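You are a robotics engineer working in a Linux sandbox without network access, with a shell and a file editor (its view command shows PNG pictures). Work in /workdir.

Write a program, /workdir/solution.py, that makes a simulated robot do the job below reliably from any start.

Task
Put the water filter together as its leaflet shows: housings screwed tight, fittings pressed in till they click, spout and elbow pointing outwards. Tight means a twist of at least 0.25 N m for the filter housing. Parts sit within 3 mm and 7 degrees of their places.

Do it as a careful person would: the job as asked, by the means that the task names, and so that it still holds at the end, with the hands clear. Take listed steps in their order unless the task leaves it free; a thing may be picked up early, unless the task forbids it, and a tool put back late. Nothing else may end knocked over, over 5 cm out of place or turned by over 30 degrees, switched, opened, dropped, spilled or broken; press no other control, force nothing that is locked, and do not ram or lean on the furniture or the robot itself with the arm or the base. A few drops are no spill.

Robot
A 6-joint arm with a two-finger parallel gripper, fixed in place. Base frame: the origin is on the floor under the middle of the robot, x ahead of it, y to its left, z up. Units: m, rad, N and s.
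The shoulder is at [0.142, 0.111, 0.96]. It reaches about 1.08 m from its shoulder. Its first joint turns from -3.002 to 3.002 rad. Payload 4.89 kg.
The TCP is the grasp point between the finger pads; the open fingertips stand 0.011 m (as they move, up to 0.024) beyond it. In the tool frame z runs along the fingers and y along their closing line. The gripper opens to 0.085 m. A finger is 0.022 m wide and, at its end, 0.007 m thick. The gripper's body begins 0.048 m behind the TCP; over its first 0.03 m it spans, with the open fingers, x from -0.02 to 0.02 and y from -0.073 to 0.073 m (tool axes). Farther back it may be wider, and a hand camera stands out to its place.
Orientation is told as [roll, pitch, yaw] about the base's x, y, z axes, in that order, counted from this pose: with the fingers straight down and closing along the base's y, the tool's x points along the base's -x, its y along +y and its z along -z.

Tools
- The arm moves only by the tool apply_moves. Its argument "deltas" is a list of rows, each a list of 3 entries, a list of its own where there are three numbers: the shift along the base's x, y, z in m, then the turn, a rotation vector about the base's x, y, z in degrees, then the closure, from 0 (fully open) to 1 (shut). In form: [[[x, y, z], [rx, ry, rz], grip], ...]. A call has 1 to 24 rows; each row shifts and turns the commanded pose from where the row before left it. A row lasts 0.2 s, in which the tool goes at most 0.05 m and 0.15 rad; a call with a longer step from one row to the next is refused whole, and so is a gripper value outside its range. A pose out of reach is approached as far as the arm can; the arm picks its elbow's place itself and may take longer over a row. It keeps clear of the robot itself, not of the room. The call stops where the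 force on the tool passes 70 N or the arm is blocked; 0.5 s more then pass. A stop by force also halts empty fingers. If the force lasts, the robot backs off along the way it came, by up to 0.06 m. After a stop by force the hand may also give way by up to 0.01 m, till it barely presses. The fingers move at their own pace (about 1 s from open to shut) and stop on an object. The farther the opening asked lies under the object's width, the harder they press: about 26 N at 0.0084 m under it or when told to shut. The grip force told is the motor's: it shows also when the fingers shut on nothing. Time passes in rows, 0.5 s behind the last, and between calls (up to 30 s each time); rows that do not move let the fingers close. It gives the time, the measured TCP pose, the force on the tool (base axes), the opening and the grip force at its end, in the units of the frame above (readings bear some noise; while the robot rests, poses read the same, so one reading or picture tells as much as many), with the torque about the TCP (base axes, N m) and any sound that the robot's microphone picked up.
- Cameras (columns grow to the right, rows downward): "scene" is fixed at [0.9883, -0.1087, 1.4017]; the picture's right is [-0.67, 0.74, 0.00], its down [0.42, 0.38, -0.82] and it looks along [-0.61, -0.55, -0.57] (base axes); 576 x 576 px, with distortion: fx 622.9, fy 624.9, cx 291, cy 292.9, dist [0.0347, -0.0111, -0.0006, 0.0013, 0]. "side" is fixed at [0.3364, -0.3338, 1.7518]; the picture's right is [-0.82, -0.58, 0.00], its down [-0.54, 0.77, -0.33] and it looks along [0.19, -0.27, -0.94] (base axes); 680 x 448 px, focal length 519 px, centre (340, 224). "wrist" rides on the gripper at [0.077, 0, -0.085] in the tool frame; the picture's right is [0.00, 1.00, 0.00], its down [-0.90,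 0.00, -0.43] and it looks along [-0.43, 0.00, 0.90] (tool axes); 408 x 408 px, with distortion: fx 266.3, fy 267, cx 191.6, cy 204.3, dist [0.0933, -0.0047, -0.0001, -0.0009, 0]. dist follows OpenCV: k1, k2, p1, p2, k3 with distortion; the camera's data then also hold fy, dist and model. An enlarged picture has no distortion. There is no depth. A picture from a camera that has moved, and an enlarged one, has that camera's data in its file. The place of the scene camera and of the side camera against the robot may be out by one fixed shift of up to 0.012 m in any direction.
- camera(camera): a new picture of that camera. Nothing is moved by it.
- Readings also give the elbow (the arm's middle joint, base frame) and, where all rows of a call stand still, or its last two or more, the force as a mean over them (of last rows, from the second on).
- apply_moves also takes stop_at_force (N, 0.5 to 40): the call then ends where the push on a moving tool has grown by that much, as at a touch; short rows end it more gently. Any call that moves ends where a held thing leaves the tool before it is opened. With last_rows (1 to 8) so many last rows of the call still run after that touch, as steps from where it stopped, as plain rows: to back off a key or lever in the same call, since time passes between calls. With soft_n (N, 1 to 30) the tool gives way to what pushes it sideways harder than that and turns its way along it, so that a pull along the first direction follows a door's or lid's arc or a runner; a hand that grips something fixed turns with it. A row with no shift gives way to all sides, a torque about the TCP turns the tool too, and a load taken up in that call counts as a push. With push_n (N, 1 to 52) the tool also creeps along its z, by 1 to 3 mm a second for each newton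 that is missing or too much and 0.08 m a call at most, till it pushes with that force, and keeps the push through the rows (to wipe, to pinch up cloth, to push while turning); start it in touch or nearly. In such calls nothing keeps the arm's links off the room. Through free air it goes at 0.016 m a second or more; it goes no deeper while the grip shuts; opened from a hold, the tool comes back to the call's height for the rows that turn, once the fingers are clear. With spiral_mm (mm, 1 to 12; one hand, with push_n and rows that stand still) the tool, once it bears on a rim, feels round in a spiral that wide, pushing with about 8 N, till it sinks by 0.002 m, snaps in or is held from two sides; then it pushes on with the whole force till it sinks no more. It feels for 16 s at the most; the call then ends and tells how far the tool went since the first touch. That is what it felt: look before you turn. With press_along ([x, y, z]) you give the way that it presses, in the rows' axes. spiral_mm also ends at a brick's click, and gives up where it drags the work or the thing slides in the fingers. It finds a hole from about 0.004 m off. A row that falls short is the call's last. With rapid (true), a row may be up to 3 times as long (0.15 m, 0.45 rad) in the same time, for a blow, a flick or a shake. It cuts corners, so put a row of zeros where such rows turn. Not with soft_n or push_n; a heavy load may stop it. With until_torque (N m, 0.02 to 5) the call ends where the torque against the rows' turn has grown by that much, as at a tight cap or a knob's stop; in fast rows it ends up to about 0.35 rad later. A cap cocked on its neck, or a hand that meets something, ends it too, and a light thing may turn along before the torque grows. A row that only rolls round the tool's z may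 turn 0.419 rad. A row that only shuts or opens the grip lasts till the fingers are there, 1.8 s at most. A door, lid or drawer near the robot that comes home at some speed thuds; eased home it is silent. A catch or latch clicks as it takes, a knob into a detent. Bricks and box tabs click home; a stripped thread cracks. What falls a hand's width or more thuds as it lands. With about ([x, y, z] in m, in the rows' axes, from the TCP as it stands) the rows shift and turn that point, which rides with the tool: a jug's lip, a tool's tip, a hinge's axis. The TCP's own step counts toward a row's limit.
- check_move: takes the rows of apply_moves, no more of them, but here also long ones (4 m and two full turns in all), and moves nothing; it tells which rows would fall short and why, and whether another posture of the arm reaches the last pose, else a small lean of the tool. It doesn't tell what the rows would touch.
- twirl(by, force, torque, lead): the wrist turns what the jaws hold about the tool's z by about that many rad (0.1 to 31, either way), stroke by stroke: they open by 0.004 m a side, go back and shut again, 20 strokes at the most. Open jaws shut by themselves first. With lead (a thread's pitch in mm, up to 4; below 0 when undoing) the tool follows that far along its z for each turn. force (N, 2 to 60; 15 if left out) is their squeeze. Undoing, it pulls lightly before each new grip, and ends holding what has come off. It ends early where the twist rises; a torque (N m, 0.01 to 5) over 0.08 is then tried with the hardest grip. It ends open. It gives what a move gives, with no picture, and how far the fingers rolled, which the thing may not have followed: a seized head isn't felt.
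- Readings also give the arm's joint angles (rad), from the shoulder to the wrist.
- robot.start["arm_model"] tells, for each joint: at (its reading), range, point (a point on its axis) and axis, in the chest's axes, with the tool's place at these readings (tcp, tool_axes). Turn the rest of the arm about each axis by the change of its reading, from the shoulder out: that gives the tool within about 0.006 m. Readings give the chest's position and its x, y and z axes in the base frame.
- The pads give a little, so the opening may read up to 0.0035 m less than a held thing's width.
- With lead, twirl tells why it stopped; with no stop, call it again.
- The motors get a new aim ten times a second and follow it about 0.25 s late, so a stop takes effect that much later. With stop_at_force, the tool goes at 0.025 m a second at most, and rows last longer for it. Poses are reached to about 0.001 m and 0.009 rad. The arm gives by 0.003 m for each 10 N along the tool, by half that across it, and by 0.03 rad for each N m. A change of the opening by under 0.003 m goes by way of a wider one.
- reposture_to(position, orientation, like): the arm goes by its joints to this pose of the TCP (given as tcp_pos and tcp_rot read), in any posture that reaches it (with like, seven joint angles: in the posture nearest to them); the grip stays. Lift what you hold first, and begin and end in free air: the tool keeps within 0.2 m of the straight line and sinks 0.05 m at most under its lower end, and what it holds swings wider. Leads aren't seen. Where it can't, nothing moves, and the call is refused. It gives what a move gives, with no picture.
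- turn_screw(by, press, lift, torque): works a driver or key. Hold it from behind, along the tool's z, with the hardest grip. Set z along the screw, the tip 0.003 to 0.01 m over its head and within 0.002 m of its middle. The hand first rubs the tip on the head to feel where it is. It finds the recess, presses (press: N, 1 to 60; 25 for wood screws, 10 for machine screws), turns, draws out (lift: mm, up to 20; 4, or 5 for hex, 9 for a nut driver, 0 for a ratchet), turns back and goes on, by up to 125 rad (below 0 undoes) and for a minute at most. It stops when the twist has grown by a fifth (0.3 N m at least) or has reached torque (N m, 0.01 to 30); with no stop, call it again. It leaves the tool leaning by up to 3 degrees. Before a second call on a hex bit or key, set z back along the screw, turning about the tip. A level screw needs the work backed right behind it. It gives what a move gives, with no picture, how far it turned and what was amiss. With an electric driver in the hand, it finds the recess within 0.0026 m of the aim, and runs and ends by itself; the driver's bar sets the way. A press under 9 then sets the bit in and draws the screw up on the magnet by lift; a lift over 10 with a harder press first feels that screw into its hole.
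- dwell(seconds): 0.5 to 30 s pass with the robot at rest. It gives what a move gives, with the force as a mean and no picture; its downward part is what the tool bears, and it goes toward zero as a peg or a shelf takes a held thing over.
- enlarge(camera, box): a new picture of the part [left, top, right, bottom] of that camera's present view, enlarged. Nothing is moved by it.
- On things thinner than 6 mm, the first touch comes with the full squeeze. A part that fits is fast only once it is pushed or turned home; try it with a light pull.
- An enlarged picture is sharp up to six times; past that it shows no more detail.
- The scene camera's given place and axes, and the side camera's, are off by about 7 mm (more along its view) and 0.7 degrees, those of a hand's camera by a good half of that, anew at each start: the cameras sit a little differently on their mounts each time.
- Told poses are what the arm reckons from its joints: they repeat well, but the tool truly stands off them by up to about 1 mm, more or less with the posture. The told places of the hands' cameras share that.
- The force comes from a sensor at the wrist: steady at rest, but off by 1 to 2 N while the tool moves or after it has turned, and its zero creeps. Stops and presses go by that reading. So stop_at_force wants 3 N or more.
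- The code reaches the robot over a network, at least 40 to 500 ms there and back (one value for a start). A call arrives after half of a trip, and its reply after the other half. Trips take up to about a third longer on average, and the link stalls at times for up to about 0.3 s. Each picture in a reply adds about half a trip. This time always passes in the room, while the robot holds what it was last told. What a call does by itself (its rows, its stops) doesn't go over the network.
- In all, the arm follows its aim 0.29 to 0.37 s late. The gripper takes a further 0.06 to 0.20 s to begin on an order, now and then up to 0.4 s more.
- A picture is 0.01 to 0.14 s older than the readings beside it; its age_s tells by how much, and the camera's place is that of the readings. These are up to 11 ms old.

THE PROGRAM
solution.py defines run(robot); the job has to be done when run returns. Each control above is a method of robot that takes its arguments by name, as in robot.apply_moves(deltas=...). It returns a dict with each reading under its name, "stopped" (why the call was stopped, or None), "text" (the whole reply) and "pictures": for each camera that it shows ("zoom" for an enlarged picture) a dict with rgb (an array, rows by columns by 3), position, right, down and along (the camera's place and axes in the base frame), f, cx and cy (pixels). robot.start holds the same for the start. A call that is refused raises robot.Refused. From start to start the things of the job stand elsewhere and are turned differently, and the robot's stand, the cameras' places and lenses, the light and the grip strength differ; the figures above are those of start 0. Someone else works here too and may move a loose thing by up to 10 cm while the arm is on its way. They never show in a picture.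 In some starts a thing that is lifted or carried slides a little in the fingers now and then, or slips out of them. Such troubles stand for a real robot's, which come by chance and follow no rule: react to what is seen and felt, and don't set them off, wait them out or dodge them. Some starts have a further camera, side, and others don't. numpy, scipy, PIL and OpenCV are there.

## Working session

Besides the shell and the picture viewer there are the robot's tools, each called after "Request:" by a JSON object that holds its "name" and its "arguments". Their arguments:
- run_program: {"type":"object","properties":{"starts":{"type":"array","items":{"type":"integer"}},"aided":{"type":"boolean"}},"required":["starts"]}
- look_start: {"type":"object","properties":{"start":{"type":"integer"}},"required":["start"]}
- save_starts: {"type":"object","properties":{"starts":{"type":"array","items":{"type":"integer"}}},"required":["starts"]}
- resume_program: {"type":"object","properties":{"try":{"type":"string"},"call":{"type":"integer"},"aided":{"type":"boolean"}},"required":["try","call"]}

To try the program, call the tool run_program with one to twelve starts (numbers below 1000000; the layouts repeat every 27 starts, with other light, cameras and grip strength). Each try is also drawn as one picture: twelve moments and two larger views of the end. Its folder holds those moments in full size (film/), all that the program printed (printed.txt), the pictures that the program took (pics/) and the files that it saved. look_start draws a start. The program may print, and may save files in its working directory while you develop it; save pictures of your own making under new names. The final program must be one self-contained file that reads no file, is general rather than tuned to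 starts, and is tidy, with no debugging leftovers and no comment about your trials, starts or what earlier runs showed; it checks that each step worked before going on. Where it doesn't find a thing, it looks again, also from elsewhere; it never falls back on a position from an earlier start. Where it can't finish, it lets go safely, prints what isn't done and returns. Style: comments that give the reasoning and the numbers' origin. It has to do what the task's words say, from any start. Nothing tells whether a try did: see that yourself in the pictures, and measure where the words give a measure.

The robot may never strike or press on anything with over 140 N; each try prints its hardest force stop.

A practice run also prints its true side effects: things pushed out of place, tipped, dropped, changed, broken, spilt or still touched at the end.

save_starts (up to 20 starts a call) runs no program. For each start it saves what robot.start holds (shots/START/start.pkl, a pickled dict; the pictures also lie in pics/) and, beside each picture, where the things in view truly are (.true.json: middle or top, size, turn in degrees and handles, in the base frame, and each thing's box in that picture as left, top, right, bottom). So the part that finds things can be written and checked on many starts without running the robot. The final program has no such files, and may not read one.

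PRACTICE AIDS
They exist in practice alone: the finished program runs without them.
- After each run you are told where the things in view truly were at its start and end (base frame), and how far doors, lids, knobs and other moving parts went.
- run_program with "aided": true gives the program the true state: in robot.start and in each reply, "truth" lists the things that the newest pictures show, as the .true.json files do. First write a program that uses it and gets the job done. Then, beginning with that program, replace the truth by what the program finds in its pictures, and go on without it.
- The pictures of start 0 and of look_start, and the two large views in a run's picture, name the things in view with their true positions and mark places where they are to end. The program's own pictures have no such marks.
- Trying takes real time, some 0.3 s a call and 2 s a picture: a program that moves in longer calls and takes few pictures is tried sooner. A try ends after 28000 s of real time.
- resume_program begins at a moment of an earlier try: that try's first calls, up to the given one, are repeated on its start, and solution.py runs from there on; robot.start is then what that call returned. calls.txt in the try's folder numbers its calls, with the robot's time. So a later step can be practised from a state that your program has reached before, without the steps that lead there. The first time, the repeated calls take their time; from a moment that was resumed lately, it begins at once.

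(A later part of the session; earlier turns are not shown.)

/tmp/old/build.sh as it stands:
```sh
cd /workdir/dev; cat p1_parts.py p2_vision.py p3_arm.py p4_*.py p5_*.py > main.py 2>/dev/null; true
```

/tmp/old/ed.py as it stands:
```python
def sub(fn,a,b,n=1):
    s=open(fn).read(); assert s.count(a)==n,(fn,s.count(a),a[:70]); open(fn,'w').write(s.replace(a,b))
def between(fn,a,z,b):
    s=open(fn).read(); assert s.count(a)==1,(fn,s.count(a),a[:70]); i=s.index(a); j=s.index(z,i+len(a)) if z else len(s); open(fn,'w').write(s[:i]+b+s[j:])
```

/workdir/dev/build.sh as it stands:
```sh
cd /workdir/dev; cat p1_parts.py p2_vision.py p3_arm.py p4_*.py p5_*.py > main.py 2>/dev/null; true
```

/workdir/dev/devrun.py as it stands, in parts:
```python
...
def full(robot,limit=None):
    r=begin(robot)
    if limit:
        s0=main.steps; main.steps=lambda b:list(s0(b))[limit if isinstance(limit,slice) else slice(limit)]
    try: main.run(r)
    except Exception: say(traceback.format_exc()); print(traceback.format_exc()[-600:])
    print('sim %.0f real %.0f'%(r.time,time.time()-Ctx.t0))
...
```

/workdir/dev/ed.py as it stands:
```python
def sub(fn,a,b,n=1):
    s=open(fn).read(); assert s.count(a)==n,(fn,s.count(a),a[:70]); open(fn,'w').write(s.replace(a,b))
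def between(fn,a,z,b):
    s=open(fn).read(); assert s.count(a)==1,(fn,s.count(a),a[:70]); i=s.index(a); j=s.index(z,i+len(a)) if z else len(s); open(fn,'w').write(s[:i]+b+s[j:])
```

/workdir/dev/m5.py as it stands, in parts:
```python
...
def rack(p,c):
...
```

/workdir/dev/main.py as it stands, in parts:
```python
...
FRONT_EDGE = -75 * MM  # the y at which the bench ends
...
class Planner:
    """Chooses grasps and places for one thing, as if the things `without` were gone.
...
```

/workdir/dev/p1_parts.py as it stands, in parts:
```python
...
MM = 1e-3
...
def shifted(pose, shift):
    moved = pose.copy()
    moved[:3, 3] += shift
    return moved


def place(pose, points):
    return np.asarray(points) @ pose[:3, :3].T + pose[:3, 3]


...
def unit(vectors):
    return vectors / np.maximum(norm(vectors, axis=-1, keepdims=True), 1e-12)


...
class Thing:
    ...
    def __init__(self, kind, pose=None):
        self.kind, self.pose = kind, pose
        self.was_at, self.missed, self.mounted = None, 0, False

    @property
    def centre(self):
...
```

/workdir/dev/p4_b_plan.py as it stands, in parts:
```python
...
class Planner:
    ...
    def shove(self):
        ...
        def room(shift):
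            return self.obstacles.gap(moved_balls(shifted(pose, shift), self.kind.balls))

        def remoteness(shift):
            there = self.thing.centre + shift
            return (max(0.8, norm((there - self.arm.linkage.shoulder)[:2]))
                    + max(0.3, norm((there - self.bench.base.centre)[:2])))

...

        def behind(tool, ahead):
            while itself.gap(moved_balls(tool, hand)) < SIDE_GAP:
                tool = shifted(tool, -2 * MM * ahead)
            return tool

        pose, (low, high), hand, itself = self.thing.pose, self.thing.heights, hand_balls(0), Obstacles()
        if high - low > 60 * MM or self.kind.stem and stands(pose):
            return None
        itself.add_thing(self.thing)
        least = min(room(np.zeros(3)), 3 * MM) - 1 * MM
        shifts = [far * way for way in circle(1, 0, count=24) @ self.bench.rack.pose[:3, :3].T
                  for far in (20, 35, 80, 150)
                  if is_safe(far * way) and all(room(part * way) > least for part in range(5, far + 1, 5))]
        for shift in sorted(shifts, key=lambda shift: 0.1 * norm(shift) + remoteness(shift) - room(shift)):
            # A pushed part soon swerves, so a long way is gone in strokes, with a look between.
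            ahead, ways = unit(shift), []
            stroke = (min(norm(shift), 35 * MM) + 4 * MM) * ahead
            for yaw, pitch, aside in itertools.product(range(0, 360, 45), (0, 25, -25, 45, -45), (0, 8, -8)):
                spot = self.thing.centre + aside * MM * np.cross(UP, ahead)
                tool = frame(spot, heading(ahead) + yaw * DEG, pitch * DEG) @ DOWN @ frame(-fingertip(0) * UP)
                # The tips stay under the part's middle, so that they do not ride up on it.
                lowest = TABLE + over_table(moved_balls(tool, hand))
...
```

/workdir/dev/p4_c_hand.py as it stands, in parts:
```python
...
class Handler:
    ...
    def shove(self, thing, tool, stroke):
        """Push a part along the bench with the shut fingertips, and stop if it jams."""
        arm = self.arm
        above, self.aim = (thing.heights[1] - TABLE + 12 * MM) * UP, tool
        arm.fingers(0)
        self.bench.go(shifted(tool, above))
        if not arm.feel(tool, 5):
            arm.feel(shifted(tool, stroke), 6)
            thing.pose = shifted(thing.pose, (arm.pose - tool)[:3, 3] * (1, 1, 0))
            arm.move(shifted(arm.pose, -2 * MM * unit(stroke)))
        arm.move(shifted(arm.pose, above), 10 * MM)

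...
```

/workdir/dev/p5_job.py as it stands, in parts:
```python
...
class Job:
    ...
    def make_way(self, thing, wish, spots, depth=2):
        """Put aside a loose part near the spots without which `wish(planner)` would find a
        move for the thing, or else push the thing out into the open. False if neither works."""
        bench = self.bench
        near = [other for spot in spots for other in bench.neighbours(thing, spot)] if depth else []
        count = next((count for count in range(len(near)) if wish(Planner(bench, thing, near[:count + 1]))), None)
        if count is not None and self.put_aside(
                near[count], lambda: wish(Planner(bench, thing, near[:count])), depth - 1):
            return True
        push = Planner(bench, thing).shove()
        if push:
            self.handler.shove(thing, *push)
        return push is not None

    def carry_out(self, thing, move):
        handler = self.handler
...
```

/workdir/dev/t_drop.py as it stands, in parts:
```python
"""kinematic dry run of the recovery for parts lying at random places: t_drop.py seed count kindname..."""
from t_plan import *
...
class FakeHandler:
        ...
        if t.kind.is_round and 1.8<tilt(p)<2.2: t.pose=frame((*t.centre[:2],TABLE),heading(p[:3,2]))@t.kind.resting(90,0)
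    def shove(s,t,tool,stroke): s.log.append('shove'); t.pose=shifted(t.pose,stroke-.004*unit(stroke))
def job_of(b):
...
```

View /workdir/m.png

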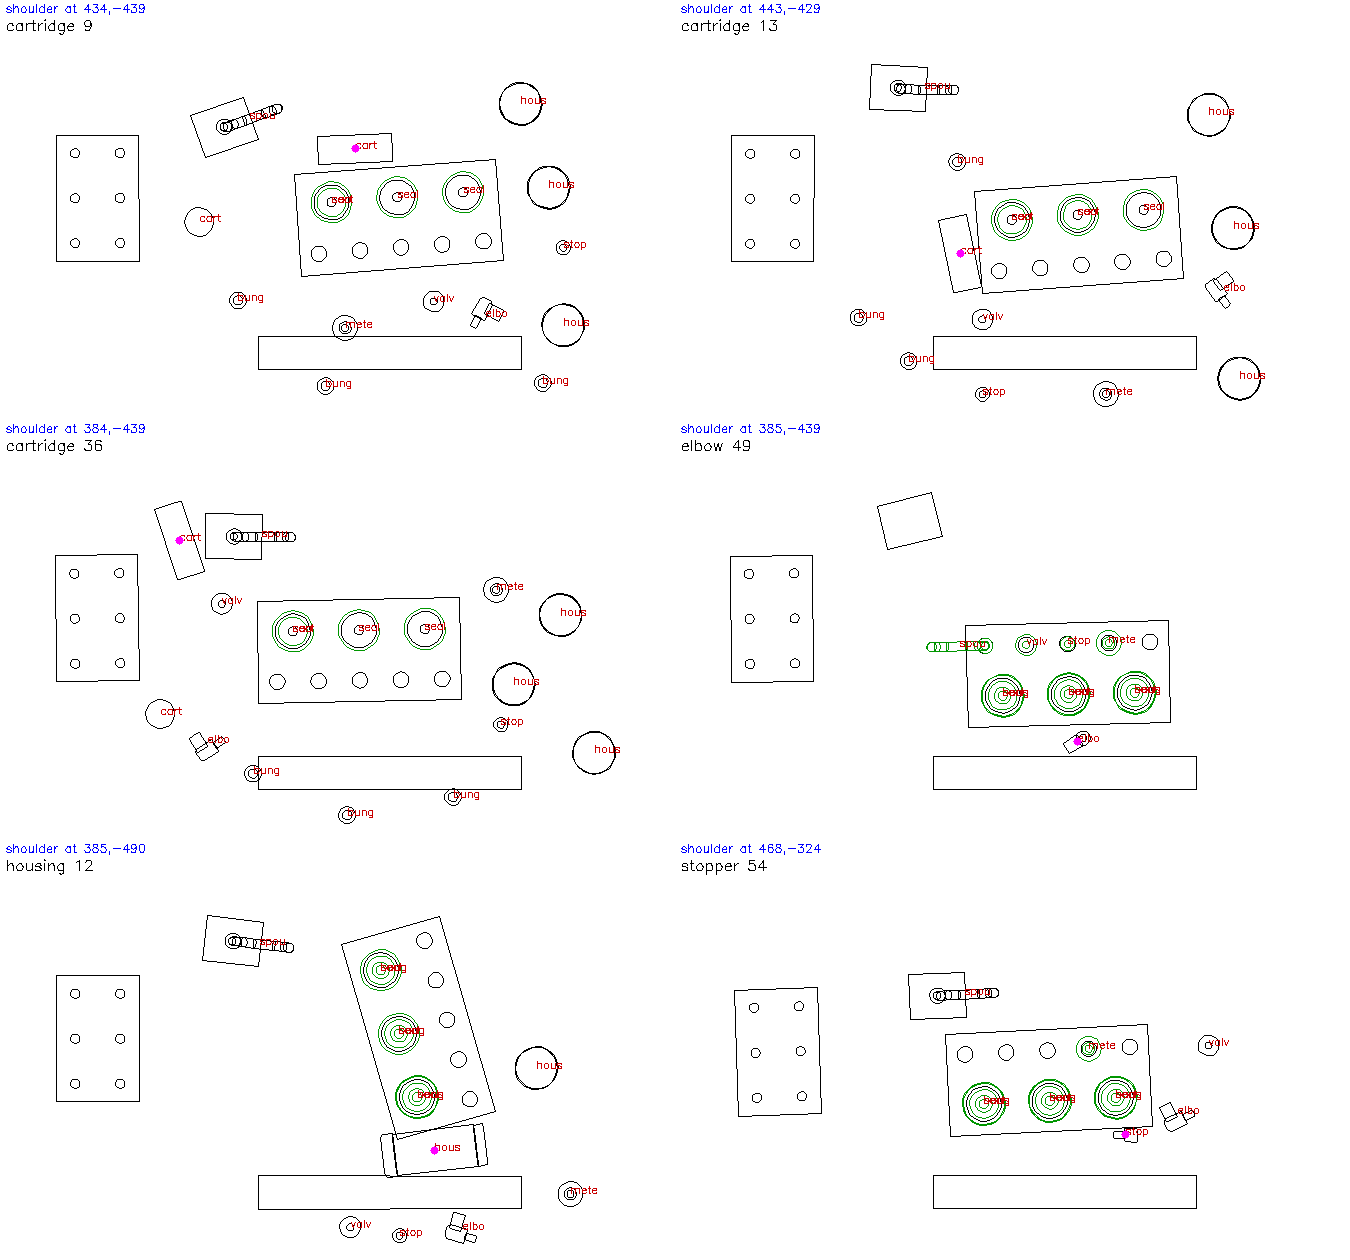

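```bash
cd /workdir/dev; python - <<'E'
from ed import *
between('p4_b_plan.py',"""        def remoteness(shift):
""","""        def behind(""","""        def outlying(shift):
            return max(0.3, norm((self.thing.centre + shift - self.bench.base.centre)[:2]))

        def is_safe(shift):
            now, then = place(inv(self.bench.rack.pose), [self.thing.centre, self.thing.centre + shift])[:, 1]
            return then > min(now, FRONT_EDGE + 40 * MM) - 1 * MM and outlying(shift) < outlying(0) + 10 * MM

        def drawback(shift):
            reach = max(0.8, norm((self.thing.centre + shift - self.arm.linkage.shoulder)[:2]))
            undoes = unit(shift) @ unit(self.thing.pushed) < -0.5
            return 0.1 * norm(shift) + outlying(shift) + reach - room(shift) + 0.05 * undoes

""")
sub('p4_b_plan.py',"key=lambda shift: 0.1 * norm(shift) + remoteness(shift) - room(shift)):","key=drawback):")
sub('p1_parts.py',"""        self.was_at, self.missed, self.mounted = None, 0, False
""","""        self.was_at, self.missed, self.mounted = None, 0, False
        self.pushed = np.zeros(3)  # the last stroke with which it was pushed along the bench
""")
sub('p4_c_hand.py',"""            thing.pose = shifted(thing.pose, (arm.pose - tool)[:3, 3] * (1, 1, 0))
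""","""            thing.pushed = (arm.pose - tool)[:3, 3] * (1, 1, 0)
            thing.pose = shifted(thing.pose, thing.pushed)
""")
sub('t_drop.py',"s.log.append('shove');","s.log.append('shove'); t.pushed=stroke;")
E
sh build.sh; export OMP_NUM_THREADS=1; (timeout 300 python t_drop.py 54 1 stopper > d1.txt 2>&1; WIDE=1 timeout 250 python t_drop.py 102 1 bung >> d1.txt 2>&1 &) & for a in "9 1 cartridge" "13 1 cartridge" "36 1 cartridge" "49 1 elbow" "56 1 elbow"; do timeout 200 python t_drop.py $a; done | cut -c1-200;  WIDE=1 timeout 200 python t_drop.py 124 1 bung; sleep 60; cat d1.txt
```

```text
OK   cartridge sd9 L11 rack[-46 272] d0.86 h-0.98 tilt90 shove shove shove spou3(3) cart0(2) cart1(4) 30s
cartridge 1 of 1 30s
FAIL cartridge sd13 L15 rack[-140  132] d0.81 h0.80 tilt90 shove found no way to take it 25s
cartridge 0 of 1 25s
FAIL cartridge sd36 L6 rack[-280  309] d1.00 h-0.84 tilt90 shove found no way to take it 19s
cartridge 0 of 1 19s
OK   elbow sd49 L30 rack[17 42] d0.61 h-0.92 tilt180 shove shove shove shove shove shove shove elbo1(3) elbo1(3) elbo1(2) 18s
elbow 1 of 1 18s
OK   elbow sd56 L37 rack[-54 230] d0.84 h-1.02 tilt90 shove shove shove elbo42(3) elbo1(3) 18s
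elbow 1 of 1 18s
OK   bung sd124 L0 rack[479 -75] d0.44 h-1.91 tilt90 shove shove shove shove bung0(2) bung0(5) 39s
bung 1 of 1 39s
OK   stopper sd54 L35 rack[81 77] d0.56 h0.74 tilt90 shove shove stop10(4) stop0(3) 30s
stopper 1 of 1 30s
OK   bung sd102 L11 rack[399 140] d0.58 h-1.51 tilt62 shove shove shove shove shove shove shove bung0(3) 97s
bung 1 of 1 97s
```

```bash
cd /workdir/dev; python - <<'E'
from ed import *
sub('p5_job.py',"""        move for the thing, or else push the thing out into the open. False if neither works.\"\"\"""",
"""        move for the thing, or else push the thing out into the open, or else make way for
        such a push. False if none of that works.\"\"\"""")
sub('p5_job.py',"""            self.handler.shove(thing, *push)
        return push is not None
""","""            self.handler.shove(thing, *push)
            return True
        return wish is not Planner.shove and self.make_way(thing, Planner.shove, spots[:1], depth)
""")
E
sh build.sh; export OMP_NUM_THREADS=1; (timeout 500 python t_drop.py 36 1 cartridge > d1.txt 2>&1 &) ; for a in "13 1 cartridge" "12 1 housing" "2 1 bung"; do timeout 300 python t_drop.py $a; done | cut -c1-200; cat d1.txt
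```

```text
OK   cartridge sd13 L15 rack[-140  132] d0.81 h0.80 tilt90 shove valv0(1) shove cart0(3) 42s
cartridge 1 of 1 42s
FAIL housing sd12 L14 rack[59 56] d0.64 h-1.03 tilt90 found no way to take it 4s
housing 0 of 1 4s
FAIL bung sd2 L2 rack[-221  379] d1.06 h-0.96 tilt62 found no way to take it 8s
bung 0 of 1 8s
```

```bash
cd /workdir; cat dev/d1.txt; cp dev/main.py dev_bak3/main_033.py; cat > solution.py <<'E'
import sys; sys.path.insert(0,'/workdir/dev')
import devrun
def run(robot):
    devrun.full(robot)
E
pkill -f t_drop; cat dev/t_sum.sh
```

```text
# usage: t_sum.sh run : troubles, slides and repeated presses
for d in /workdir/runs/$1_start*; do echo "== $(basename $d)"; awk '/ take /{t=$4" "$5; n=0} /TROUBLE|check lost|dragged|Traceback|Error/{print} / press /{ if ($0 ~ / press (4|6|8|10)[ .]/) n++; if(n==3) print $1, "3+ presses", t} /watch/{split($0,a,"slid \\["); split(a[2],b,"[] ]"); if (b[1]^2+b[2]^2+b[3]^2>6) print}' $d/log.txt | sed 's/  */ /g' | cut -c1-140; done
```

Request:
{"name": "run_program", "arguments": {"starts": [23,44,45,46,47,48,49,50], "aided": true}}

```text
start 23: the program ran to its end; ended at 1205 s after 578 calls; force stops 0; side effects: none; picture: runs/033_start23/film.png
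truly, at the start (base frame, m): filter base middle [0.445, -0.6, 0.771], turned 180.0 degrees; housing seal middle [0.538, -0.751, 0.743], turned -172.0 degrees; sediment cartridge middle [0.653, -0.513, 0.789], turned 65.0 degrees; cartridge bung middle [0.74, -0.669, 0.749], turned -180.0 degrees; housing seal middle [0.44, -0.755, 0.743], turned -174.0 degrees; carbon cartridge middle [0.674, -0.67, 0.789], turned -42.0 degrees; cartridge bung middle [0.427, -0.495, 0.749], turned 37.0 degrees; housing seal middle [0.343, -0.75, 0.743], turned -173.0 degrees; mineral cartridge middle [0.734, -0.588, 0.789], turned 177.0 degrees; cartridge bung middle [0.491, -0.382, 0.749], turned 55.0 degrees; filter housing middle [0.199, -0.521, 0.809], turned 56.0 degrees; filter housing middle [0.238, -0.616, 0.809], turned 170.0 degrees; filter housing middle [0.242, -0.726, 0.809], turned -105.0 degrees; inlet elbow middle [0.534, -0.749, 0.751], turned -18.0 degrees; pressure meter middle [0.652, -0.42, 0.76], turned -63.0 degrees; flush stopper middle [0.53, -0.5, 0.756], turned -82.0 degrees
truly, at the end (base frame, m): filter base middle [0.445, -0.599, 0.771], turned 179.0 degrees; housing seal middle [0.356, -0.625, 0.771], turned -117.0 degrees; sediment cartridge middle [0.533, -0.627, 0.837], turned 60.0 degrees; cartridge bung middle [0.356, -0.625, 0.886], turned 153.0 degrees; housing seal middle [0.532, -0.627, 0.771], turned -157.0 degrees; carbon cartridge middle [0.444, -0.627, 0.837], turned -60.0 degrees; cartridge bung middle [0.444, -0.627, 0.886], turned 38.0 degrees; housing seal middle [0.444, -0.626, 0.771], turned -177.0 degrees; mineral cartridge middle [0.356, -0.626, 0.837], turned 149.0 degrees; cartridge bung middle [0.533, -0.627, 0.886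], turned 73.0 degrees; filter housing middle [0.356, -0.625, 0.844], turned 83.0 degrees; filter housing middle [0.532, -0.627, 0.844], turned -170.0 degrees; filter housing middle [0.444, -0.626, 0.844], turned -94.0 degrees; inlet elbow middle [0.563, -0.561, 0.79], turned 180.0 degrees; pressure meter middle [0.5, -0.56, 0.789], turned 174.0 degrees; flush stopper middle [0.445, -0.559, 0.785], turned -96.0 degrees
bung: a bung seems to have moved
The filter is assembled.
sim 1205 real 959

start 44: the program ran to its end; ended at 1519 s after 615 calls; force stops 0; side effects: none; picture: runs/033_start44/film.png
truly, at the start (base frame, m): filter base middle [0.537, 0.482, 0.771], turned -92.0 degrees; housing seal middle [0.701, 0.501, 0.743], turned 80.0 degrees; sediment cartridge middle [0.658, 0.705, 0.789], turned -119.0 degrees; cartridge bung middle [0.392, 0.695, 0.749], turned -52.0 degrees; housing seal middle [0.67, 0.407, 0.743], turned -76.0 degrees; carbon cartridge middle [0.53, 0.72, 0.789], turned -151.0 degrees; cartridge bung middle [0.602, 0.747, 0.749], turned 80.0 degrees; housing seal middle [0.705, 0.28, 0.743], turned -76.0 degrees; mineral cartridge middle [0.559, 0.657, 0.789], turned 174.0 degrees; cartridge bung middle [0.383, 0.647, 0.749], turned -151.0 degrees; filter housing middle [0.466, 0.157, 0.809], turned 117.0 degrees; filter housing middle [0.549, 0.285, 0.809], turned -80.0 degrees; filter housing middle [0.574, 0.186, 0.809], turned 135.0 degrees; inlet elbow middle [0.387, 0.199, 0.749], turned -79.0 degrees; pressure meter middle [0.33, 0.567, 0.76], turned 139.0 degrees; flush stopper middle [0.466, 0.27, 0.756], turned -68.0 degrees
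truly, at the end (base frame, m): filter base middle [0.536, 0.481, 0.771], turned -93.0 degrees; housing seal middle [0.567, 0.568, 0.771], turned 92.0 degrees; sediment cartridge middle [0.568, 0.568, 0.837], turned -119.0 degrees; cartridge bung middle [0.568, 0.568, 0.886], turned -69.0 degrees; housing seal middle [0.56, 0.392, 0.771], turned -78.0 degrees; carbon cartridge middle [0.563, 0.481, 0.837], turned 179.0 degrees; cartridge bung middle [0.559, 0.393, 0.886], turned 58.0 degrees; housing seal middle [0.564, 0.48, 0.771], turned -61.0 degrees; mineral cartridge middle [0.559, 0.393, 0.837], turned 158.0 degrees; cartridge bung middle [0.563, 0.48, 0.886], turned 139.0 degrees; filter housing middle [0.559, 0.392, 0.844], turned 131.0 degrees; filter housing middle [0.567, 0.568, 0.844], turned -61.0 degrees; filter housing middle [0.563, 0.48, 0.844], turned 154.0 degrees; inlet elbow middle [0.502, 0.601, 0.79], turned -92.0 degrees; pressure meter middle [0.499, 0.538, 0.789], turned 80.0 degrees; flush stopper middle [0.496, 0.483, 0.785], turned -88.0 degrees
The filter is assembled.
sim 1519 real 1088

start 45: the program ran to its end; ended at 1246 s after 525 calls; force stops 0; side effects: none; picture: runs/033_start45/film.png
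truly, at the start (base frame, m): filter base middle [0.398, -0.608, 0.771], turned -180.0 degrees; housing seal middle [0.483, -0.73, 0.743], turned -180.0 degrees; sediment cartridge middle [0.664, -0.766, 0.789], turned 161.0 degrees; cartridge bung middle [0.288, -0.484, 0.749], turned -81.0 degrees; housing seal middle [0.198, -0.563, 0.743], turned 113.0 degrees; carbon cartridge middle [0.592, -0.642, 0.789], turned 167.0 degrees; cartridge bung middle [0.191, -0.472, 0.749], turned -101.0 degrees; housing seal middle [0.261, -0.757, 0.743], turned -131.0 degrees; mineral cartridge middle [0.672, -0.526, 0.789], turned 101.0 degrees; cartridge bung middle [0.676, -0.655, 0.749], turned -28.0 degrees; filter housing middle [0.114, -0.596, 0.809], turned -95.0 degrees; filter housing middle [0.376, -0.769, 0.809], turned 87.0 degrees; filter housing middle [0.114, -0.677, 0.809], turned 108.0 degrees; inlet elbow middle [0.683, -0.594, 0.749], turned -144.0 degrees; pressure meter middle [0.45, -0.397, 0.76], turned -73.0 degrees; flush stopper middle [0.356, -0.708, 0.756], turned -60.0 degrees
truly, at the end (base frame, m): filter base middle [0.398, -0.607, 0.771], turned 179.0 degrees; housing seal middle [0.31, -0.631, 0.771], turned 28.0 degrees; sediment cartridge middle [0.486, -0.635, 0.837], turned 159.0 degrees; cartridge bung middle [0.398, -0.634, 0.886], turned -66.0 degrees; housing seal middle [0.397, -0.633, 0.771], turned 67.0 degrees; carbon cartridge middle [0.398, -0.634, 0.837], turned 157.0 degrees; cartridge bung middle [0.485, -0.635, 0.886], turned -28.0 degrees; housing seal middle [0.485, -0.636, 0.771], turned -115.0 degrees; mineral cartridge middle [0.31, -0.632, 0.837], turned 70.0 degrees; cartridge bung middle [0.31, -0.632,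 0.886], turned -69.0 degrees; filter housing middle [0.486, -0.636, 0.844], turned -70.0 degrees; filter housing middle [0.398, -0.634, 0.844], turned 92.0 degrees; filter housing middle [0.31, -0.631, 0.844], turned 102.0 degrees; inlet elbow middle [0.518, -0.569, 0.79], turned 179.0 degrees; pressure meter middle [0.454, -0.568, 0.789], turned -92.0 degrees; flush stopper middle [0.399, -0.567, 0.785], turned 142.0 degrees
bung: a bung seems to have moved
The filter is assembled.
sim 1246 real 964

start 46: the program ran to its end; ended at 1211 s after 560 calls; force stops 0; side effects: none; picture: runs/033_start46/film.png
truly, at the start (base frame, m): filter base middle [0.55, 0.445, 0.771], turned -90.0 degrees; housing seal middle [0.561, 0.639, 0.743], turned -26.0 degrees; sediment cartridge middle [0.748, 0.737, 0.789], turned -175.0 degrees; cartridge bung middle [0.398, 0.66, 0.749], turned -60.0 degrees; housing seal middle [0.67, 0.447, 0.743], turned -53.0 degrees; carbon cartridge middle [0.752, 0.426, 0.789], turned -61.0 degrees; cartridge bung middle [0.644, 0.676, 0.749], turned 169.0 degrees; housing seal middle [0.714, 0.548, 0.743], turned 111.0 degrees; mineral cartridge middle [0.453, 0.727, 0.789], turned -18.0 degrees; cartridge bung middle [0.448, 0.636, 0.749], turned -116.0 degrees; filter housing middle [0.37, 0.198, 0.809], turned -18.0 degrees; filter housing middle [0.588, 0.227, 0.809], turned -162.0 degrees; filter housing middle [0.779, 0.204, 0.809], turned 39.0 degrees; inlet elbow middle [0.547, 0.685, 0.749], turned -40.0 degrees; pressure meter middle [0.447, 0.34, 0.76], turned -175.0 degrees; flush stopper middle [0.473, 0.231, 0.756], turned 68.0 degrees
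truly, at the end (base frame, m): filter base middle [0.55, 0.445, 0.771], turned -92.0 degrees; housing seal middle [0.577, 0.444, 0.771], turned -43.0 degrees; sediment cartridge middle [0.58, 0.533, 0.837], turned 169.0 degrees; cartridge bung middle [0.58, 0.533, 0.886], turned -92.0 degrees; housing seal middle [0.58, 0.532, 0.771], turned -55.0 degrees; carbon cartridge middle [0.578, 0.445, 0.837], turned -60.0 degrees; cartridge bung middle [0.575, 0.356, 0.886], turned -177.0 degrees; housing seal middle [0.574, 0.356, 0.771], turned 153.0 degrees; mineral cartridge middle [0.575, 0.357, 0.837], turned -55.0 degrees; cartridge bung middle [0.578, 0.444, 0.886], turned -129.0 degrees; filter housing middle [0.58, 0.532, 0.844], turned -8.0 degrees; filter housing middle [0.577, 0.444, 0.844], turned -161.0 degrees; filter housing middle [0.575, 0.356, 0.844], turned 41.0 degrees; inlet elbow middle [0.514, 0.564, 0.79], turned -90.0 degrees; pressure meter middle [0.512, 0.501, 0.789], turned 141.0 degrees; flush stopper middle [0.51, 0.446, 0.785], turned 52.0 degrees
seal: the hand met something on its way down
The filter is assembled.
sim 1211 real 952

start 47: the program ran to its end; ended at 1629 s after 845 calls; force stops 0; side effects: filter elbow on the floor; picture: runs/033_start47/film.png
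truly, at the start (base frame, m): filter base middle [0.396, -0.664, 0.771], turned -180.0 degrees; housing seal middle [0.655, -0.687, 0.743], turned -167.0 degrees; sediment cartridge middle [0.573, -0.684, 0.789], turned 174.0 degrees; cartridge bung middle [0.561, -0.519, 0.761], turned -70.0 degrees; housing seal middle [0.39, -0.803, 0.743], turned 173.0 degrees; carbon cartridge middle [0.576, -0.75, 0.789], turned -75.0 degrees; cartridge bung middle [0.429, -0.428, 0.749], turned 165.0 degrees; housing seal middle [0.306, -0.865, 0.743], turned 10.0 degrees; mineral cartridge middle [0.633, -0.556, 0.789], turned 85.0 degrees; cartridge bung middle [0.407, -0.526, 0.749], turned -91.0 degrees; filter housing middle [0.127, -0.631, 0.809], turned 28.0 degrees; filter housing middle [0.191, -0.728, 0.809], turned 163.0 degrees; filter housing middle [0.198, -0.813, 0.809], turned 88.0 degrees; inlet elbow middle [0.455, -0.773, 0.749], turned -89.0 degrees; pressure meter middle [0.627, -0.467, 0.76], turned 125.0 degrees; flush stopper middle [0.186, -0.534, 0.756], turned 45.0 degrees
truly, at the end (base frame, m): filter base middle [0.396, -0.664, 0.771], turned 180.0 degrees; housing seal middle [0.396, -0.691, 0.771], turned -107.0 degrees; sediment cartridge middle [0.484, -0.692, 0.837], turned 163.0 degrees; cartridge bung middle [0.396, -0.691, 0.886], turned -53.0 degrees; housing seal middle [0.484, -0.691, 0.771], turned -113.0 degrees; carbon cartridge middle [0.396, -0.691, 0.837], turned -89.0 degrees; cartridge bung middle [0.309, -0.69, 0.886], turned 27.0 degrees; housing seal middle [0.308, -0.69, 0.771], turned 25.0 degrees; mineral cartridge middle [0.309, -0.691, 0.837], turned 60.0 degrees; cartridge bung middle [0.484, -0.692, 0.886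], turned -74.0 degrees; filter housing middle [0.308, -0.69, 0.844], turned 34.0 degrees; filter housing middle [0.396, -0.691, 0.844], turned 178.0 degrees; filter housing middle [0.484, -0.691, 0.844], turned 96.0 degrees; inlet elbow middle [0.297, -0.253, 0.009], turned -100.0 degrees; pressure meter middle [0.451, -0.624, 0.789], turned 55.0 degrees; flush stopper middle [0.396, -0.624, 0.785], turned 88.0 degrees
inlet elbow: stopped in row 11: the held thing left the tool; the commanded pose is now the measured one
inlet elbow: it is nowhere to be seen
inlet elbow: it is nowhere to be seen
Not done: inlet elbow
sim 1629 real 1356

start 48: the program ran to its end; ended at 1326 s after 573 calls; force stops 0; side effects: none; picture: runs/033_start48/film.png
truly, at the start (base frame, m): filter base middle [0.445, -0.6, 0.771], turned 180.0 degrees; housing seal middle [0.57, -0.737, 0.743], turned -54.0 degrees; sediment cartridge middle [0.623, -0.64, 0.789], turned 77.0 degrees; cartridge bung middle [0.498, -0.76, 0.749], turned 21.0 degrees; housing seal middle [0.436, -0.759, 0.743], turned -165.0 degrees; carbon cartridge middle [0.713, -0.669, 0.789], turned -82.0 degrees; cartridge bung middle [0.724, -0.602, 0.749], turned -140.0 degrees; housing seal middle [0.346, -0.74, 0.743], turned -166.0 degrees; mineral cartridge middle [0.659, -0.532, 0.789], turned -146.0 degrees; cartridge bung middle [0.328, -0.395, 0.749], turned 152.0 degrees; filter housing middle [0.158, -0.609, 0.809], turned 102.0 degrees; filter housing middle [0.262, -0.593, 0.809], turned -178.0 degrees; filter housing middle [0.243, -0.779, 0.809], turned 91.0 degrees; inlet elbow middle [0.273, -0.52, 0.749], turned 126.0 degrees; pressure meter middle [0.266, -0.705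, 0.76], turned 26.0 degrees; flush stopper middle [0.433, -0.76, 0.749], turned -36.0 degrees
truly, at the end (base frame, m): filter base middle [0.445, -0.599, 0.771], turned 179.0 degrees; housing seal middle [0.444, -0.625, 0.771], turned -101.0 degrees; sediment cartridge middle [0.532, -0.628, 0.837], turned 71.0 degrees; cartridge bung middle [0.532, -0.628, 0.886], turned 31.0 degrees; housing seal middle [0.532, -0.628, 0.771], turned -92.0 degrees; carbon cartridge middle [0.444, -0.627, 0.837], turned -106.0 degrees; cartridge bung middle [0.444, -0.626, 0.886], turned -166.0 degrees; housing seal middle [0.356, -0.623, 0.771], turned -152.0 degrees; mineral cartridge middle [0.356, -0.624, 0.837], turned -175.0 degrees; cartridge bung middle [0.356, -0.625, 0.886], turned 162.0 degrees; filter housing middle [0.532, -0.628, 0.844], turned 114.0 degrees; filter housing middle [0.356, -0.624, 0.844], turned -165.0 degrees; filter housing middle [0.444, -0.626, 0.844], turned 109.0 degrees; inlet elbow middle [0.273, -0.52, 0.749], turned 126.0 degrees; pressure meter middle [0.501, -0.56, 0.789], turned -6.0 degrees; flush stopper middle [0.446, -0.559, 0.785], turned -131.0 degrees
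spout: stopped in row 14: the held thing left the tool; the commanded pose is now the measured one
spout: found no way to take it
spout: found no way to take it
spout: found no way to take it
spout: found no way to take it
Not done: spout, inlet elbow
sim 1326 real 1031

start 49: the program ran to its end; ended at 1707 s after 933 calls; force stops 0; side effects: filter socket tipped; picture: runs/033_start49/film.png
truly, at the start (base frame, m): filter base middle [0.557, 0.487, 0.771], turned -91.0 degrees; housing seal middle [0.603, 0.775, 0.743], turned -176.0 degrees; sediment cartridge middle [0.627, 0.702, 0.789], turned 23.0 degrees; cartridge bung middle [0.343, 0.516, 0.749], turned 75.0 degrees; housing seal middle [0.69, 0.512, 0.743], turned 46.0 degrees; carbon cartridge middle [0.481, 0.71, 0.789], turned -168.0 degrees; cartridge bung middle [0.33, 0.335, 0.749], turned -71.0 degrees; housing seal middle [0.697, 0.362, 0.743], turned -84.0 degrees; mineral cartridge middle [0.418, 0.739, 0.789], turned 137.0 degrees; cartridge bung middle [0.449, 0.472, 0.749], turned 150.0 degrees; filter housing middle [0.384, 0.258, 0.809], turned -108.0 degrees; filter housing middle [0.566, 0.253, 0.809], turned -161.0 degrees; filter housing middle [0.659, 0.272, 0.809], turned 147.0 degrees; inlet elbow middle [0.666, 0.38, 0.751], turned 75.0 degrees; pressure meter middle [0.488, 0.291, 0.76], turned -52.0 degrees; flush stopper middle [0.444, 0.355, 0.756], turned -114.0 degrees
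truly, at the end (base frame, m): filter base middle [0.557, 0.486, 0.771], turned -92.0 degrees; housing seal middle [0.584, 0.485, 0.771], turned 153.0 degrees; sediment cartridge middle [0.587, 0.573, 0.837], turned 25.0 degrees; cartridge bung middle [0.58, 0.397, 0.886], turned 103.0 degrees; housing seal middle [0.587, 0.572, 0.771], turned 59.0 degrees; carbon cartridge middle [0.584, 0.484, 0.837], turned -171.0 degrees; cartridge bung middle [0.587, 0.573, 0.886], turned -13.0 degrees; housing seal middle [0.581, 0.396, 0.771], turned -71.0 degrees; mineral cartridge middle [0.581, 0.397, 0.837], turned 107.0 degrees; cartridge bung middle [0.584, 0.485, 0.886], turned 154.0 degrees; filter housing middle [0.587, 0.573, 0.844], turned -100.0 degrees; filter housing middle [0.584, 0.485, 0.844], turned -157.0 degrees; filter housing middle [0.581, 0.397, 0.844], turned 155.0 degrees; inlet elbow middle [0.521, 0.605, 0.79], turned -91.0 degrees; pressure meter middle [0.519, 0.542, 0.789], turned -102.0 degrees; flush stopper middle [0.517, 0.487, 0.785], turned -117.0 degrees
seal: a seal seems to have moved
seal: the inlet elbow is not where it was
spout: the spout is not where it was
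spout: it has slid too far in the fingers
The filter is assembled.
sim 1707 real 1399

start 50: the program ran to its end; ended at 1576 s after 613 calls; force stops 0; side effects: none; picture: runs/033_start50/film.png
truly, at the start (base frame, m): filter base middle [0.445, -0.6, 0.771], turned 180.0 degrees; housing seal middle [0.538, -0.751, 0.743], turned -172.0 degrees; sediment cartridge middle [0.653, -0.513, 0.789], turned 65.0 degrees; cartridge bung middle [0.74, -0.669, 0.749], turned -180.0 degrees; housing seal middle [0.44, -0.755, 0.743], turned -174.0 degrees; carbon cartridge middle [0.674, -0.67, 0.789], turned -42.0 degrees; cartridge bung middle [0.427, -0.495, 0.749], turned 37.0 degrees; housing seal middle [0.343, -0.75, 0.743], turned -173.0 degrees; mineral cartridge middle [0.734, -0.588, 0.789], turned 177.0 degrees; cartridge bung middle [0.491, -0.382, 0.749], turned 55.0 degrees; filter housing middle [0.199, -0.521, 0.809], turned 56.0 degrees; filter housing middle [0.238, -0.616, 0.809], turned 170.0 degrees; filter housing middle [0.242, -0.726, 0.809], turned -105.0 degrees; inlet elbow middle [0.534, -0.749, 0.751], turned -18.0 degrees; pressure meter middle [0.652, -0.42, 0.76], turned -63.0 degrees; flush stopper middle [0.53, -0.5, 0.756], turned -82.0 degrees
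truly, at the end (base frame, m): filter base middle [0.444, -0.6, 0.771], turned 180.0 degrees; housing seal middle [0.356, -0.627, 0.771], turned -109.0 degrees; sediment cartridge middle [0.532, -0.627, 0.837], turned 60.0 degrees; cartridge bung middle [0.357, -0.627, 0.886], turned 150.0 degrees; housing seal middle [0.532, -0.627, 0.771], turned -159.0 degrees; carbon cartridge middle [0.445, -0.627, 0.837], turned -56.0 degrees; cartridge bung middle [0.532, -0.627, 0.886], turned 64.0 degrees; housing seal middle [0.444, -0.627, 0.771], turned -174.0 degrees; mineral cartridge middle [0.357, -0.627, 0.837], turned 150.0 degrees; cartridge bung middle [0.445, -0.627, 0.886], turned 55.0 degrees; filter housing middle [0.532, -0.627, 0.844], turned 74.0 degrees; filter housing middle [0.444, -0.627, 0.844], turned -171.0 degrees; filter housing middle [0.356, -0.627, 0.844], turned -90.0 degrees; inlet elbow middle [0.563, -0.56, 0.79], turned 179.0 degrees; pressure meter middle [0.5, -0.56, 0.789], turned 174.0 degrees; flush stopper middle [0.445, -0.56, 0.785], turned -102.0 degrees
pressure meter: the pressure meter is not where it was
The filter is assembled.
sim 1576 real 1142
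```

```bash
cd /workdir; sh dev/t_sum.sh 033; echo; grep -n "" runs/033_start47/log.txt | tail -32 | cut -c1-190
```

```text
== 033_start23
 231 413 check lost ['bung']
 231 413 TROUBLE in take a bung seems to have moved
 499 1057 watch best 0.52 slid [1.6 -0.3 -6.7] [-0.4 -1.8 -0.1] open 11.6 
== 033_start44
 469 1198 watch best 0.77 slid [0.6 -0.1 -2.5] [0.3 6.2 -1.1] open 26.5 
572 3+ presses inlet elbow
== 033_start45
 226 461 check lost ['bung']
 226 461 TROUBLE in take a bung seems to have moved
 282 566 watch best 0.87 slid [-0.5 0.5 -4.7] [2.6 0.7 0.6] open 21.6 err[-0.4 1.3 -5.1] tilt 2/1
 490 1176 watch best 0.85 slid [-1.0 0.5 -3.5] [-0.7 -0.9 1.3] open 35.6 err[-1.1 1.3 -1.1] tilt 1/1
 511 1222 watch best 0.80 slid [-0.1 0.9 -2.3] [3.9 -0.2 0.4] open 35.3 err[0.2 -2.5 -2.1] tilt 4/2
== 033_start46
 101 178 TROUBLE in take the hand met something on its way down
== 033_start47
295 3+ presses bung cost
 500 1085 watch best 0.93 slid [0.5 0.0 -6.1] [0.0 -0.6 0.1] open 12.0 
 543 1175 TROUBLE in bring stopped in row 11: the held thing left the tool; the commanded pose is now the measured one
 695 1415 TROUBLE in advance it is nowhere to be seen
 839 1624 TROUBLE in advance it is nowhere to be seen
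== 033_start48
 490 1124 TROUBLE in bring stopped in row 14: the held thing left the tool; the commanded pose is now the measured one
 525 1194 TROUBLE in advance found no way to take it
 539 1232 TROUBLE in advance found no way to take it
 553 1270 TROUBLE in advance found no way to take it
 567 1308 TROUBLE in advance found no way to take it
== 033_start49
 217 302 check lost ['seal']
 217 302 TROUBLE in take a seal seems to have moved
 325 474 TROUBLE in advance the inlet elbow is not where it was
 408 629 watch best 0.55 slid [0.2 0.1 -15.2] [0.2 -0.3 -0.1] open 36.1 err[-0.5 -0.7 8.6] tilt 0/0
 414 636 watch best 0.86 slid [-0.1 -0.2 -9.3] [-0.3 0.3 0.2] open 36.1 err[-0.1 -0.9 -1.5] tilt 1/1
417 3+ presses sediment cartridge
 709 1337 TROUBLE in advance the spout is not where it was
820 3+ presses spout cost
 837 1531 watch best 0.63 slid [-0.6 1.7 -1.7] [15.1 4.3 4.4] open 11.7 
 838 1531 TROUBLE in line_up it has slid too far in the fingers
 842 1540 watch best 0.78 slid [-0.2 -0.3 3.3] [-0.0 0.0 0.0] open 11.7 
 895 1643 watch best 0.74 slid [0.3 2.7 -3.5] [2.9 -0.3 -0.0] open 12.1 
== 033_start50
 390 1057 TROUBLE in advance the pressure meter is not where it was
 579 1503 watch best 0.80 slid [-1.1 0.6 -3.4] [-0.5 -0.5 1.4] open 35.9 err[-1.5 0.0 -1.5] tilt 1/2

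193: 503 1091   press 10 left [0.8 -0.3 2.5] F [1.9 -0.5 0.2] ['snap']
194: 507 1096   sight [0.0 0.4]
195: 507 1096   inspect ok best 0.86 
196: 507 1096 MOUNT spout True real 881
197: 511 1105 study inlet elbow True best 0.70 moved[-0.5 -0.6 0.0]err[0.6 0.3 0.4] tilt 90/90
198: 511 1105 take inlet elbow cost 1.9 27,0,-90,-7 lean 0,0 play 0.006 -> ('rack', '[270.2 58.5 9.4]')
199: 520 1127   hover [-0.4 0.7] open 40.7/41.0 settle [-0.5 -0.1 -0.0] [-0.0 -0.1 -0.2] score 0.71 err[0.8 1.0 0.4] tilt 90/89
200: 524 1137   watch best 0.84 slid [0.2 0.1 -0.6] [1.6 1.5 1.1] open 40.7 err[1.4 0.3 -0.3] tilt 90/90
201: 526 1140   press 4.0 left [-0.8 -0.3 -0.1] F [0.8 0.0 -0.1] []
202: 533 1154 study inlet elbow True best 0.71 moved[-0.8 1.0 -0.0]err[0.6 0.7 0.4] tilt 90/90
203: 533 1154 take inlet elbow cost 2.5 1,270,60,0 lean 30,60 play 0.006 -> ('rack', '[0.0 0.0 6.8]')
204: 541 1170   hover [1.7 0.4] open 35.6/35.5 settle [0.4 0.8 0.0] [0.1 0.2 -1.3] score 0.61 err[3.5 2.6 0.5] tilt 90/90
205: 543 1175 TROUBLE in bring stopped in row 11: the held thing left the tool; the commanded pose is now the measured one
206: 555 1188 search; lost: ['inlet elbow']
207: 589 1256 study inlet elbow False best 0.15 [505.5 -612.1 789.5]
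208: 593 1264 study inlet elbow False best 0.22 [502.4 -626.9 787.2]
209: 593 1264 search; lost: ['inlet elbow']
210: 624 1293 search; lost: ['inlet elbow']
211: 654 1338 search; lost: ['inlet elbow']
212: 686 1389 search; lost: ['inlet elbow']
213: 695 1415   base best 0.91 [0.0 0.0] 0.0 err[1.1 0.5 0.0] tilt 0/0
214: 695 1415 TROUBLE in advance it is nowhere to be seen
215: 729 1460 study inlet elbow False best 0.17 [506.4 -612.1 790.5]
216: 733 1466 study inlet elbow False best 0.18 [505.0 -620.1 808.7]
217: 733 1466 search; lost: ['inlet elbow']
218: 764 1496 search; lost: ['inlet elbow']
219: 794 1539 search; lost: ['inlet elbow']
220: 830 1613 study inlet elbow False best 0.24 [514.6 -612.0 805.0]
221: 830 1613 search; lost: ['inlet elbow']
222: 839 1624   base best 0.93 [0.0 0.0] 0.0 err[1.1 0.5 0.0] tilt 0/0
223: 839 1624 TROUBLE in advance it is nowhere to be seen
224: 839 1624 MOUNT inlet elbow False real 1353
```

View /workdir/runs/033_start49/film.png

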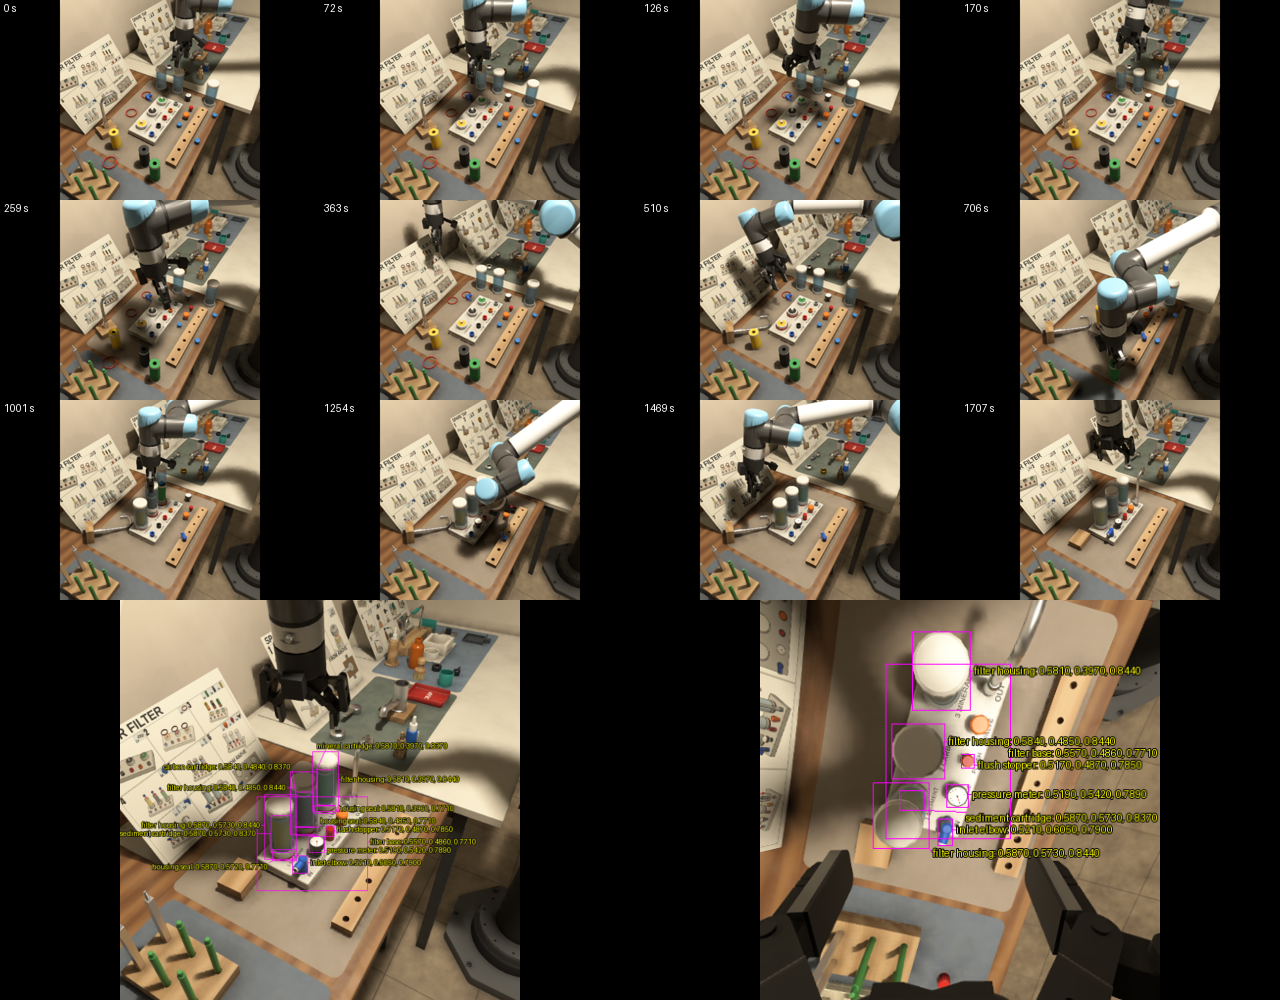

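```bash
cd /workdir; sed -n 1,62p runs/033_start49/log.txt | cut -c1-170; cat dev/t_pics.py
```

```text
  40   31 search; lost: ['spout']
  59   86 study spout False best 0.39 [604.7 1013.8 765.0]
  63   92 study spout False best 0.40 [637.7 1013.3 761.2]
  63   92 search; lost: ['spout']
  97  130 study spout False best 0.67 [593.2 456.4 775.6]
  97  130 search; lost: ['spout']
 132  174 study spout False best 0.55 [583.3 427.5 776.1]
 136  182 study spout False best 0.86 [650.0 531.7 763.4]
 136  182 search; lost: ['spout']
 172  233 study spout False best 1.17 [593.2 524.1 775.0]
 172  233 search; lost: ['spout']
 206  274 study spout False best 0.50 [325.1 407.6 748.6]
 210  283 study spout False best 0.35 [392.0 397.8 748.6]
 210  283 search; lost: ['spout']
 210  283 mount [3.2 -2.5 -11.8]
 210  283 INIT filter base [557.4 485.7 771.0]err[0.4 -1.3 -0.0] tilt 0/0
 210  283 INIT housing [384.4 257.1 808.5]err[0.4 -0.9 -0.5] tilt 0/0
 210  283 INIT housing [566.6 252.1 808.5]err[0.6 -0.9 -0.5] tilt 0/0
 210  283 INIT housing [658.9 270.8 808.5]err[-0.1 -1.2 -0.5] tilt 0/0
 210  283 INIT sediment cartridge [627.3 700.4 789.0]err[0.3 -1.6 -0.0] tilt 0/0
 210  283 INIT carbon cartridge [481.6 709.8 789.0]err[0.6 -0.2 -0.0] tilt 0/0
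 210  283 INIT mineral cartridge [418.1 738.2 789.0]err[0.1 -0.8 -0.0] tilt 0/0
 210  283 INIT spout block [582.6 1014.4 755.0]
 210  283 INIT spout LOST
 210  283 INIT pressure meter [488.9 290.4 759.5]err[0.9 -0.6 -0.5] tilt 0/0
 210  283 INIT valve [443.9 412.3 757.0]
 210  283 INIT flush stopper [444.2 354.4 756.0]err[0.2 -0.6 -0.0] tilt 0/0
 210  283 INIT inlet elbow [675.9 375.9 760.3]err[9.9 -4.1 9.3] tilt 180/68
 210  283 INIT bung [343.0 515.2 749.5]err[-0.0 -0.8 0.5] tilt 0/0
 210  283 INIT bung [330.0 334.3 749.5]err[0.0 -0.7 0.5] tilt 0/0
 210  283 INIT bung [449.2 471.1 749.5]err[0.2 -0.9 0.5] tilt 0/0
 210  283 INIT seal [603.8 774.4 742.8]err[0.8 -0.6 -0.2] tilt 0/0
 210  283 INIT seal [697.0 361.3 742.8]err[0.0 -0.7 -0.2] tilt 0/0
 210  283 INIT seal [690.2 511.4 742.8]err[0.2 -0.6 -0.2] tilt 0/0
 214  295 study seal True best 0.91 moved[-0.2 0.3 0.0]err[0.0 -0.3 -0.2] tilt 0/0
 214  295 take seal cost 1.6 0,0,0,0 lean 0,0 play 0.006 -> ('filter base', '[-88.0 27.0 28.0]')
 217  302 check lost ['seal']
 217  302 TROUBLE in take a seal seems to have moved
 231  319 study seal True best 0.87 moved[0.1 -0.0 0.0]err[0.1 -0.9 -0.2] tilt 0/0
 231  319 search; lost: ['spout']
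 266  363 study spout True best 0.48 moved[-3.6 24.4 0.0]
 266  363 search; lost: []
 270  372   base best 0.71 [-0.4 -0.1] -0.0 err[-0.1 -1.3 0.0] tilt 0/0
 275  386 study seal True best 0.82 moved[-0.3 0.2 0.0]err[-0.3 -0.6 -0.2] tilt 0/0
 275  386 take seal cost 1.6 0,0,0,0 lean 0,0 play 0.006 -> ('filter base', '[-88.0 27.0 28.0]')
 283  398   hover [-0.0 0.2] open 54.8/54.5 settle [-0.2 0.1 -0.0] [0.4 -0.5 0.1] score 0.84 err[-0.5 -0.4 -1.3] tilt 1/0
 286  402   watch best 0.82 slid [0.0 0.0 0.0] [0.0 0.0 0.0] open 54.8 err[0.2 -0.9 -1.4] tilt 0/1
 287  402   sight [0.2 0.3]
 289  409   press 4 left [-0.7 -0.7 2.1] F [0.0 0.2 0.2] []
 293  414   sight [0.6 0.5]
 293  414   inspect ok best 0.85 err[0.0 -0.7 -0.2] tilt 0/0
 293  414 MOUNT seal True real 466
 297  423 study seal True best 0.87 moved[-0.9 0.1 0.0]err[-0.1 -0.5 -0.2] tilt 0/0
 297  423 take seal cost 2.4 0,0,-8,10 lean 8,8 play 0.006 -> ('filter base', '[0.0 27.0 28.0]')
 305  436   hover [0.2 0.0] open 54.8/54.5 settle [0.3 0.1 0.0] [0.6 -0.1 -0.0] score 0.88 err[0.4 -0.4 -1.2] tilt 1/1
 308  442   watch best 0.81 slid [0.0 0.0 0.0] [0.0 0.0 0.0] open 54.8 err[0.1 -0.6 -1.2] tilt 0/1
 309  442   sight [0.0 0.2]
 311  448   press 4 left [-1.0 -0.2 2.0] F [0.4 0.2 -0.2] []
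 315  453   sight [0.6 0.3]
 315  453   inspect ok best 0.92 err[-0.1 -0.7 -0.2] tilt 0/0
 315  453 MOUNT seal True real 489
 320  464 study seal True best 0.89 moved[-0.3 0.3 0.0]err[-0.2 -0.4 -0.2] tilt 0/0
"""t_pics.py run call call ... : the pictures with believed outlines"""
from tools import *
run=sys.argv[1]; ims=[]
for c in sys.argv[2:]:
    plain=c.endswith('p'); c=int(c.rstrip('p'))
    calls=[s['n'] for s in load(f'/workdir/runs/{run}/states.pkl') if s['tag']=='picture']; c=min(calls,key=lambda n:abs(n-c))
    v=view_at(run,c); S=v.S; kinds=[BASE,RACK,RODS]+LOOSE; items=[]
    for i,(k,p) in enumerate(zip(kinds,S['poses'])):
        if i==S['held']: p=S['pose']@S['in_hand']
        if p is not None and not plain: items.append((k,p))
    im=draw(v,items); im=cv2.resize(im,(440,440),interpolation=cv2.INTER_AREA); cv2.putText(im,'%d %s'%(c,S['caller']),(4,14),0,.5,(0,255,0)); ims.append(im)
sheet(ims,3)
```

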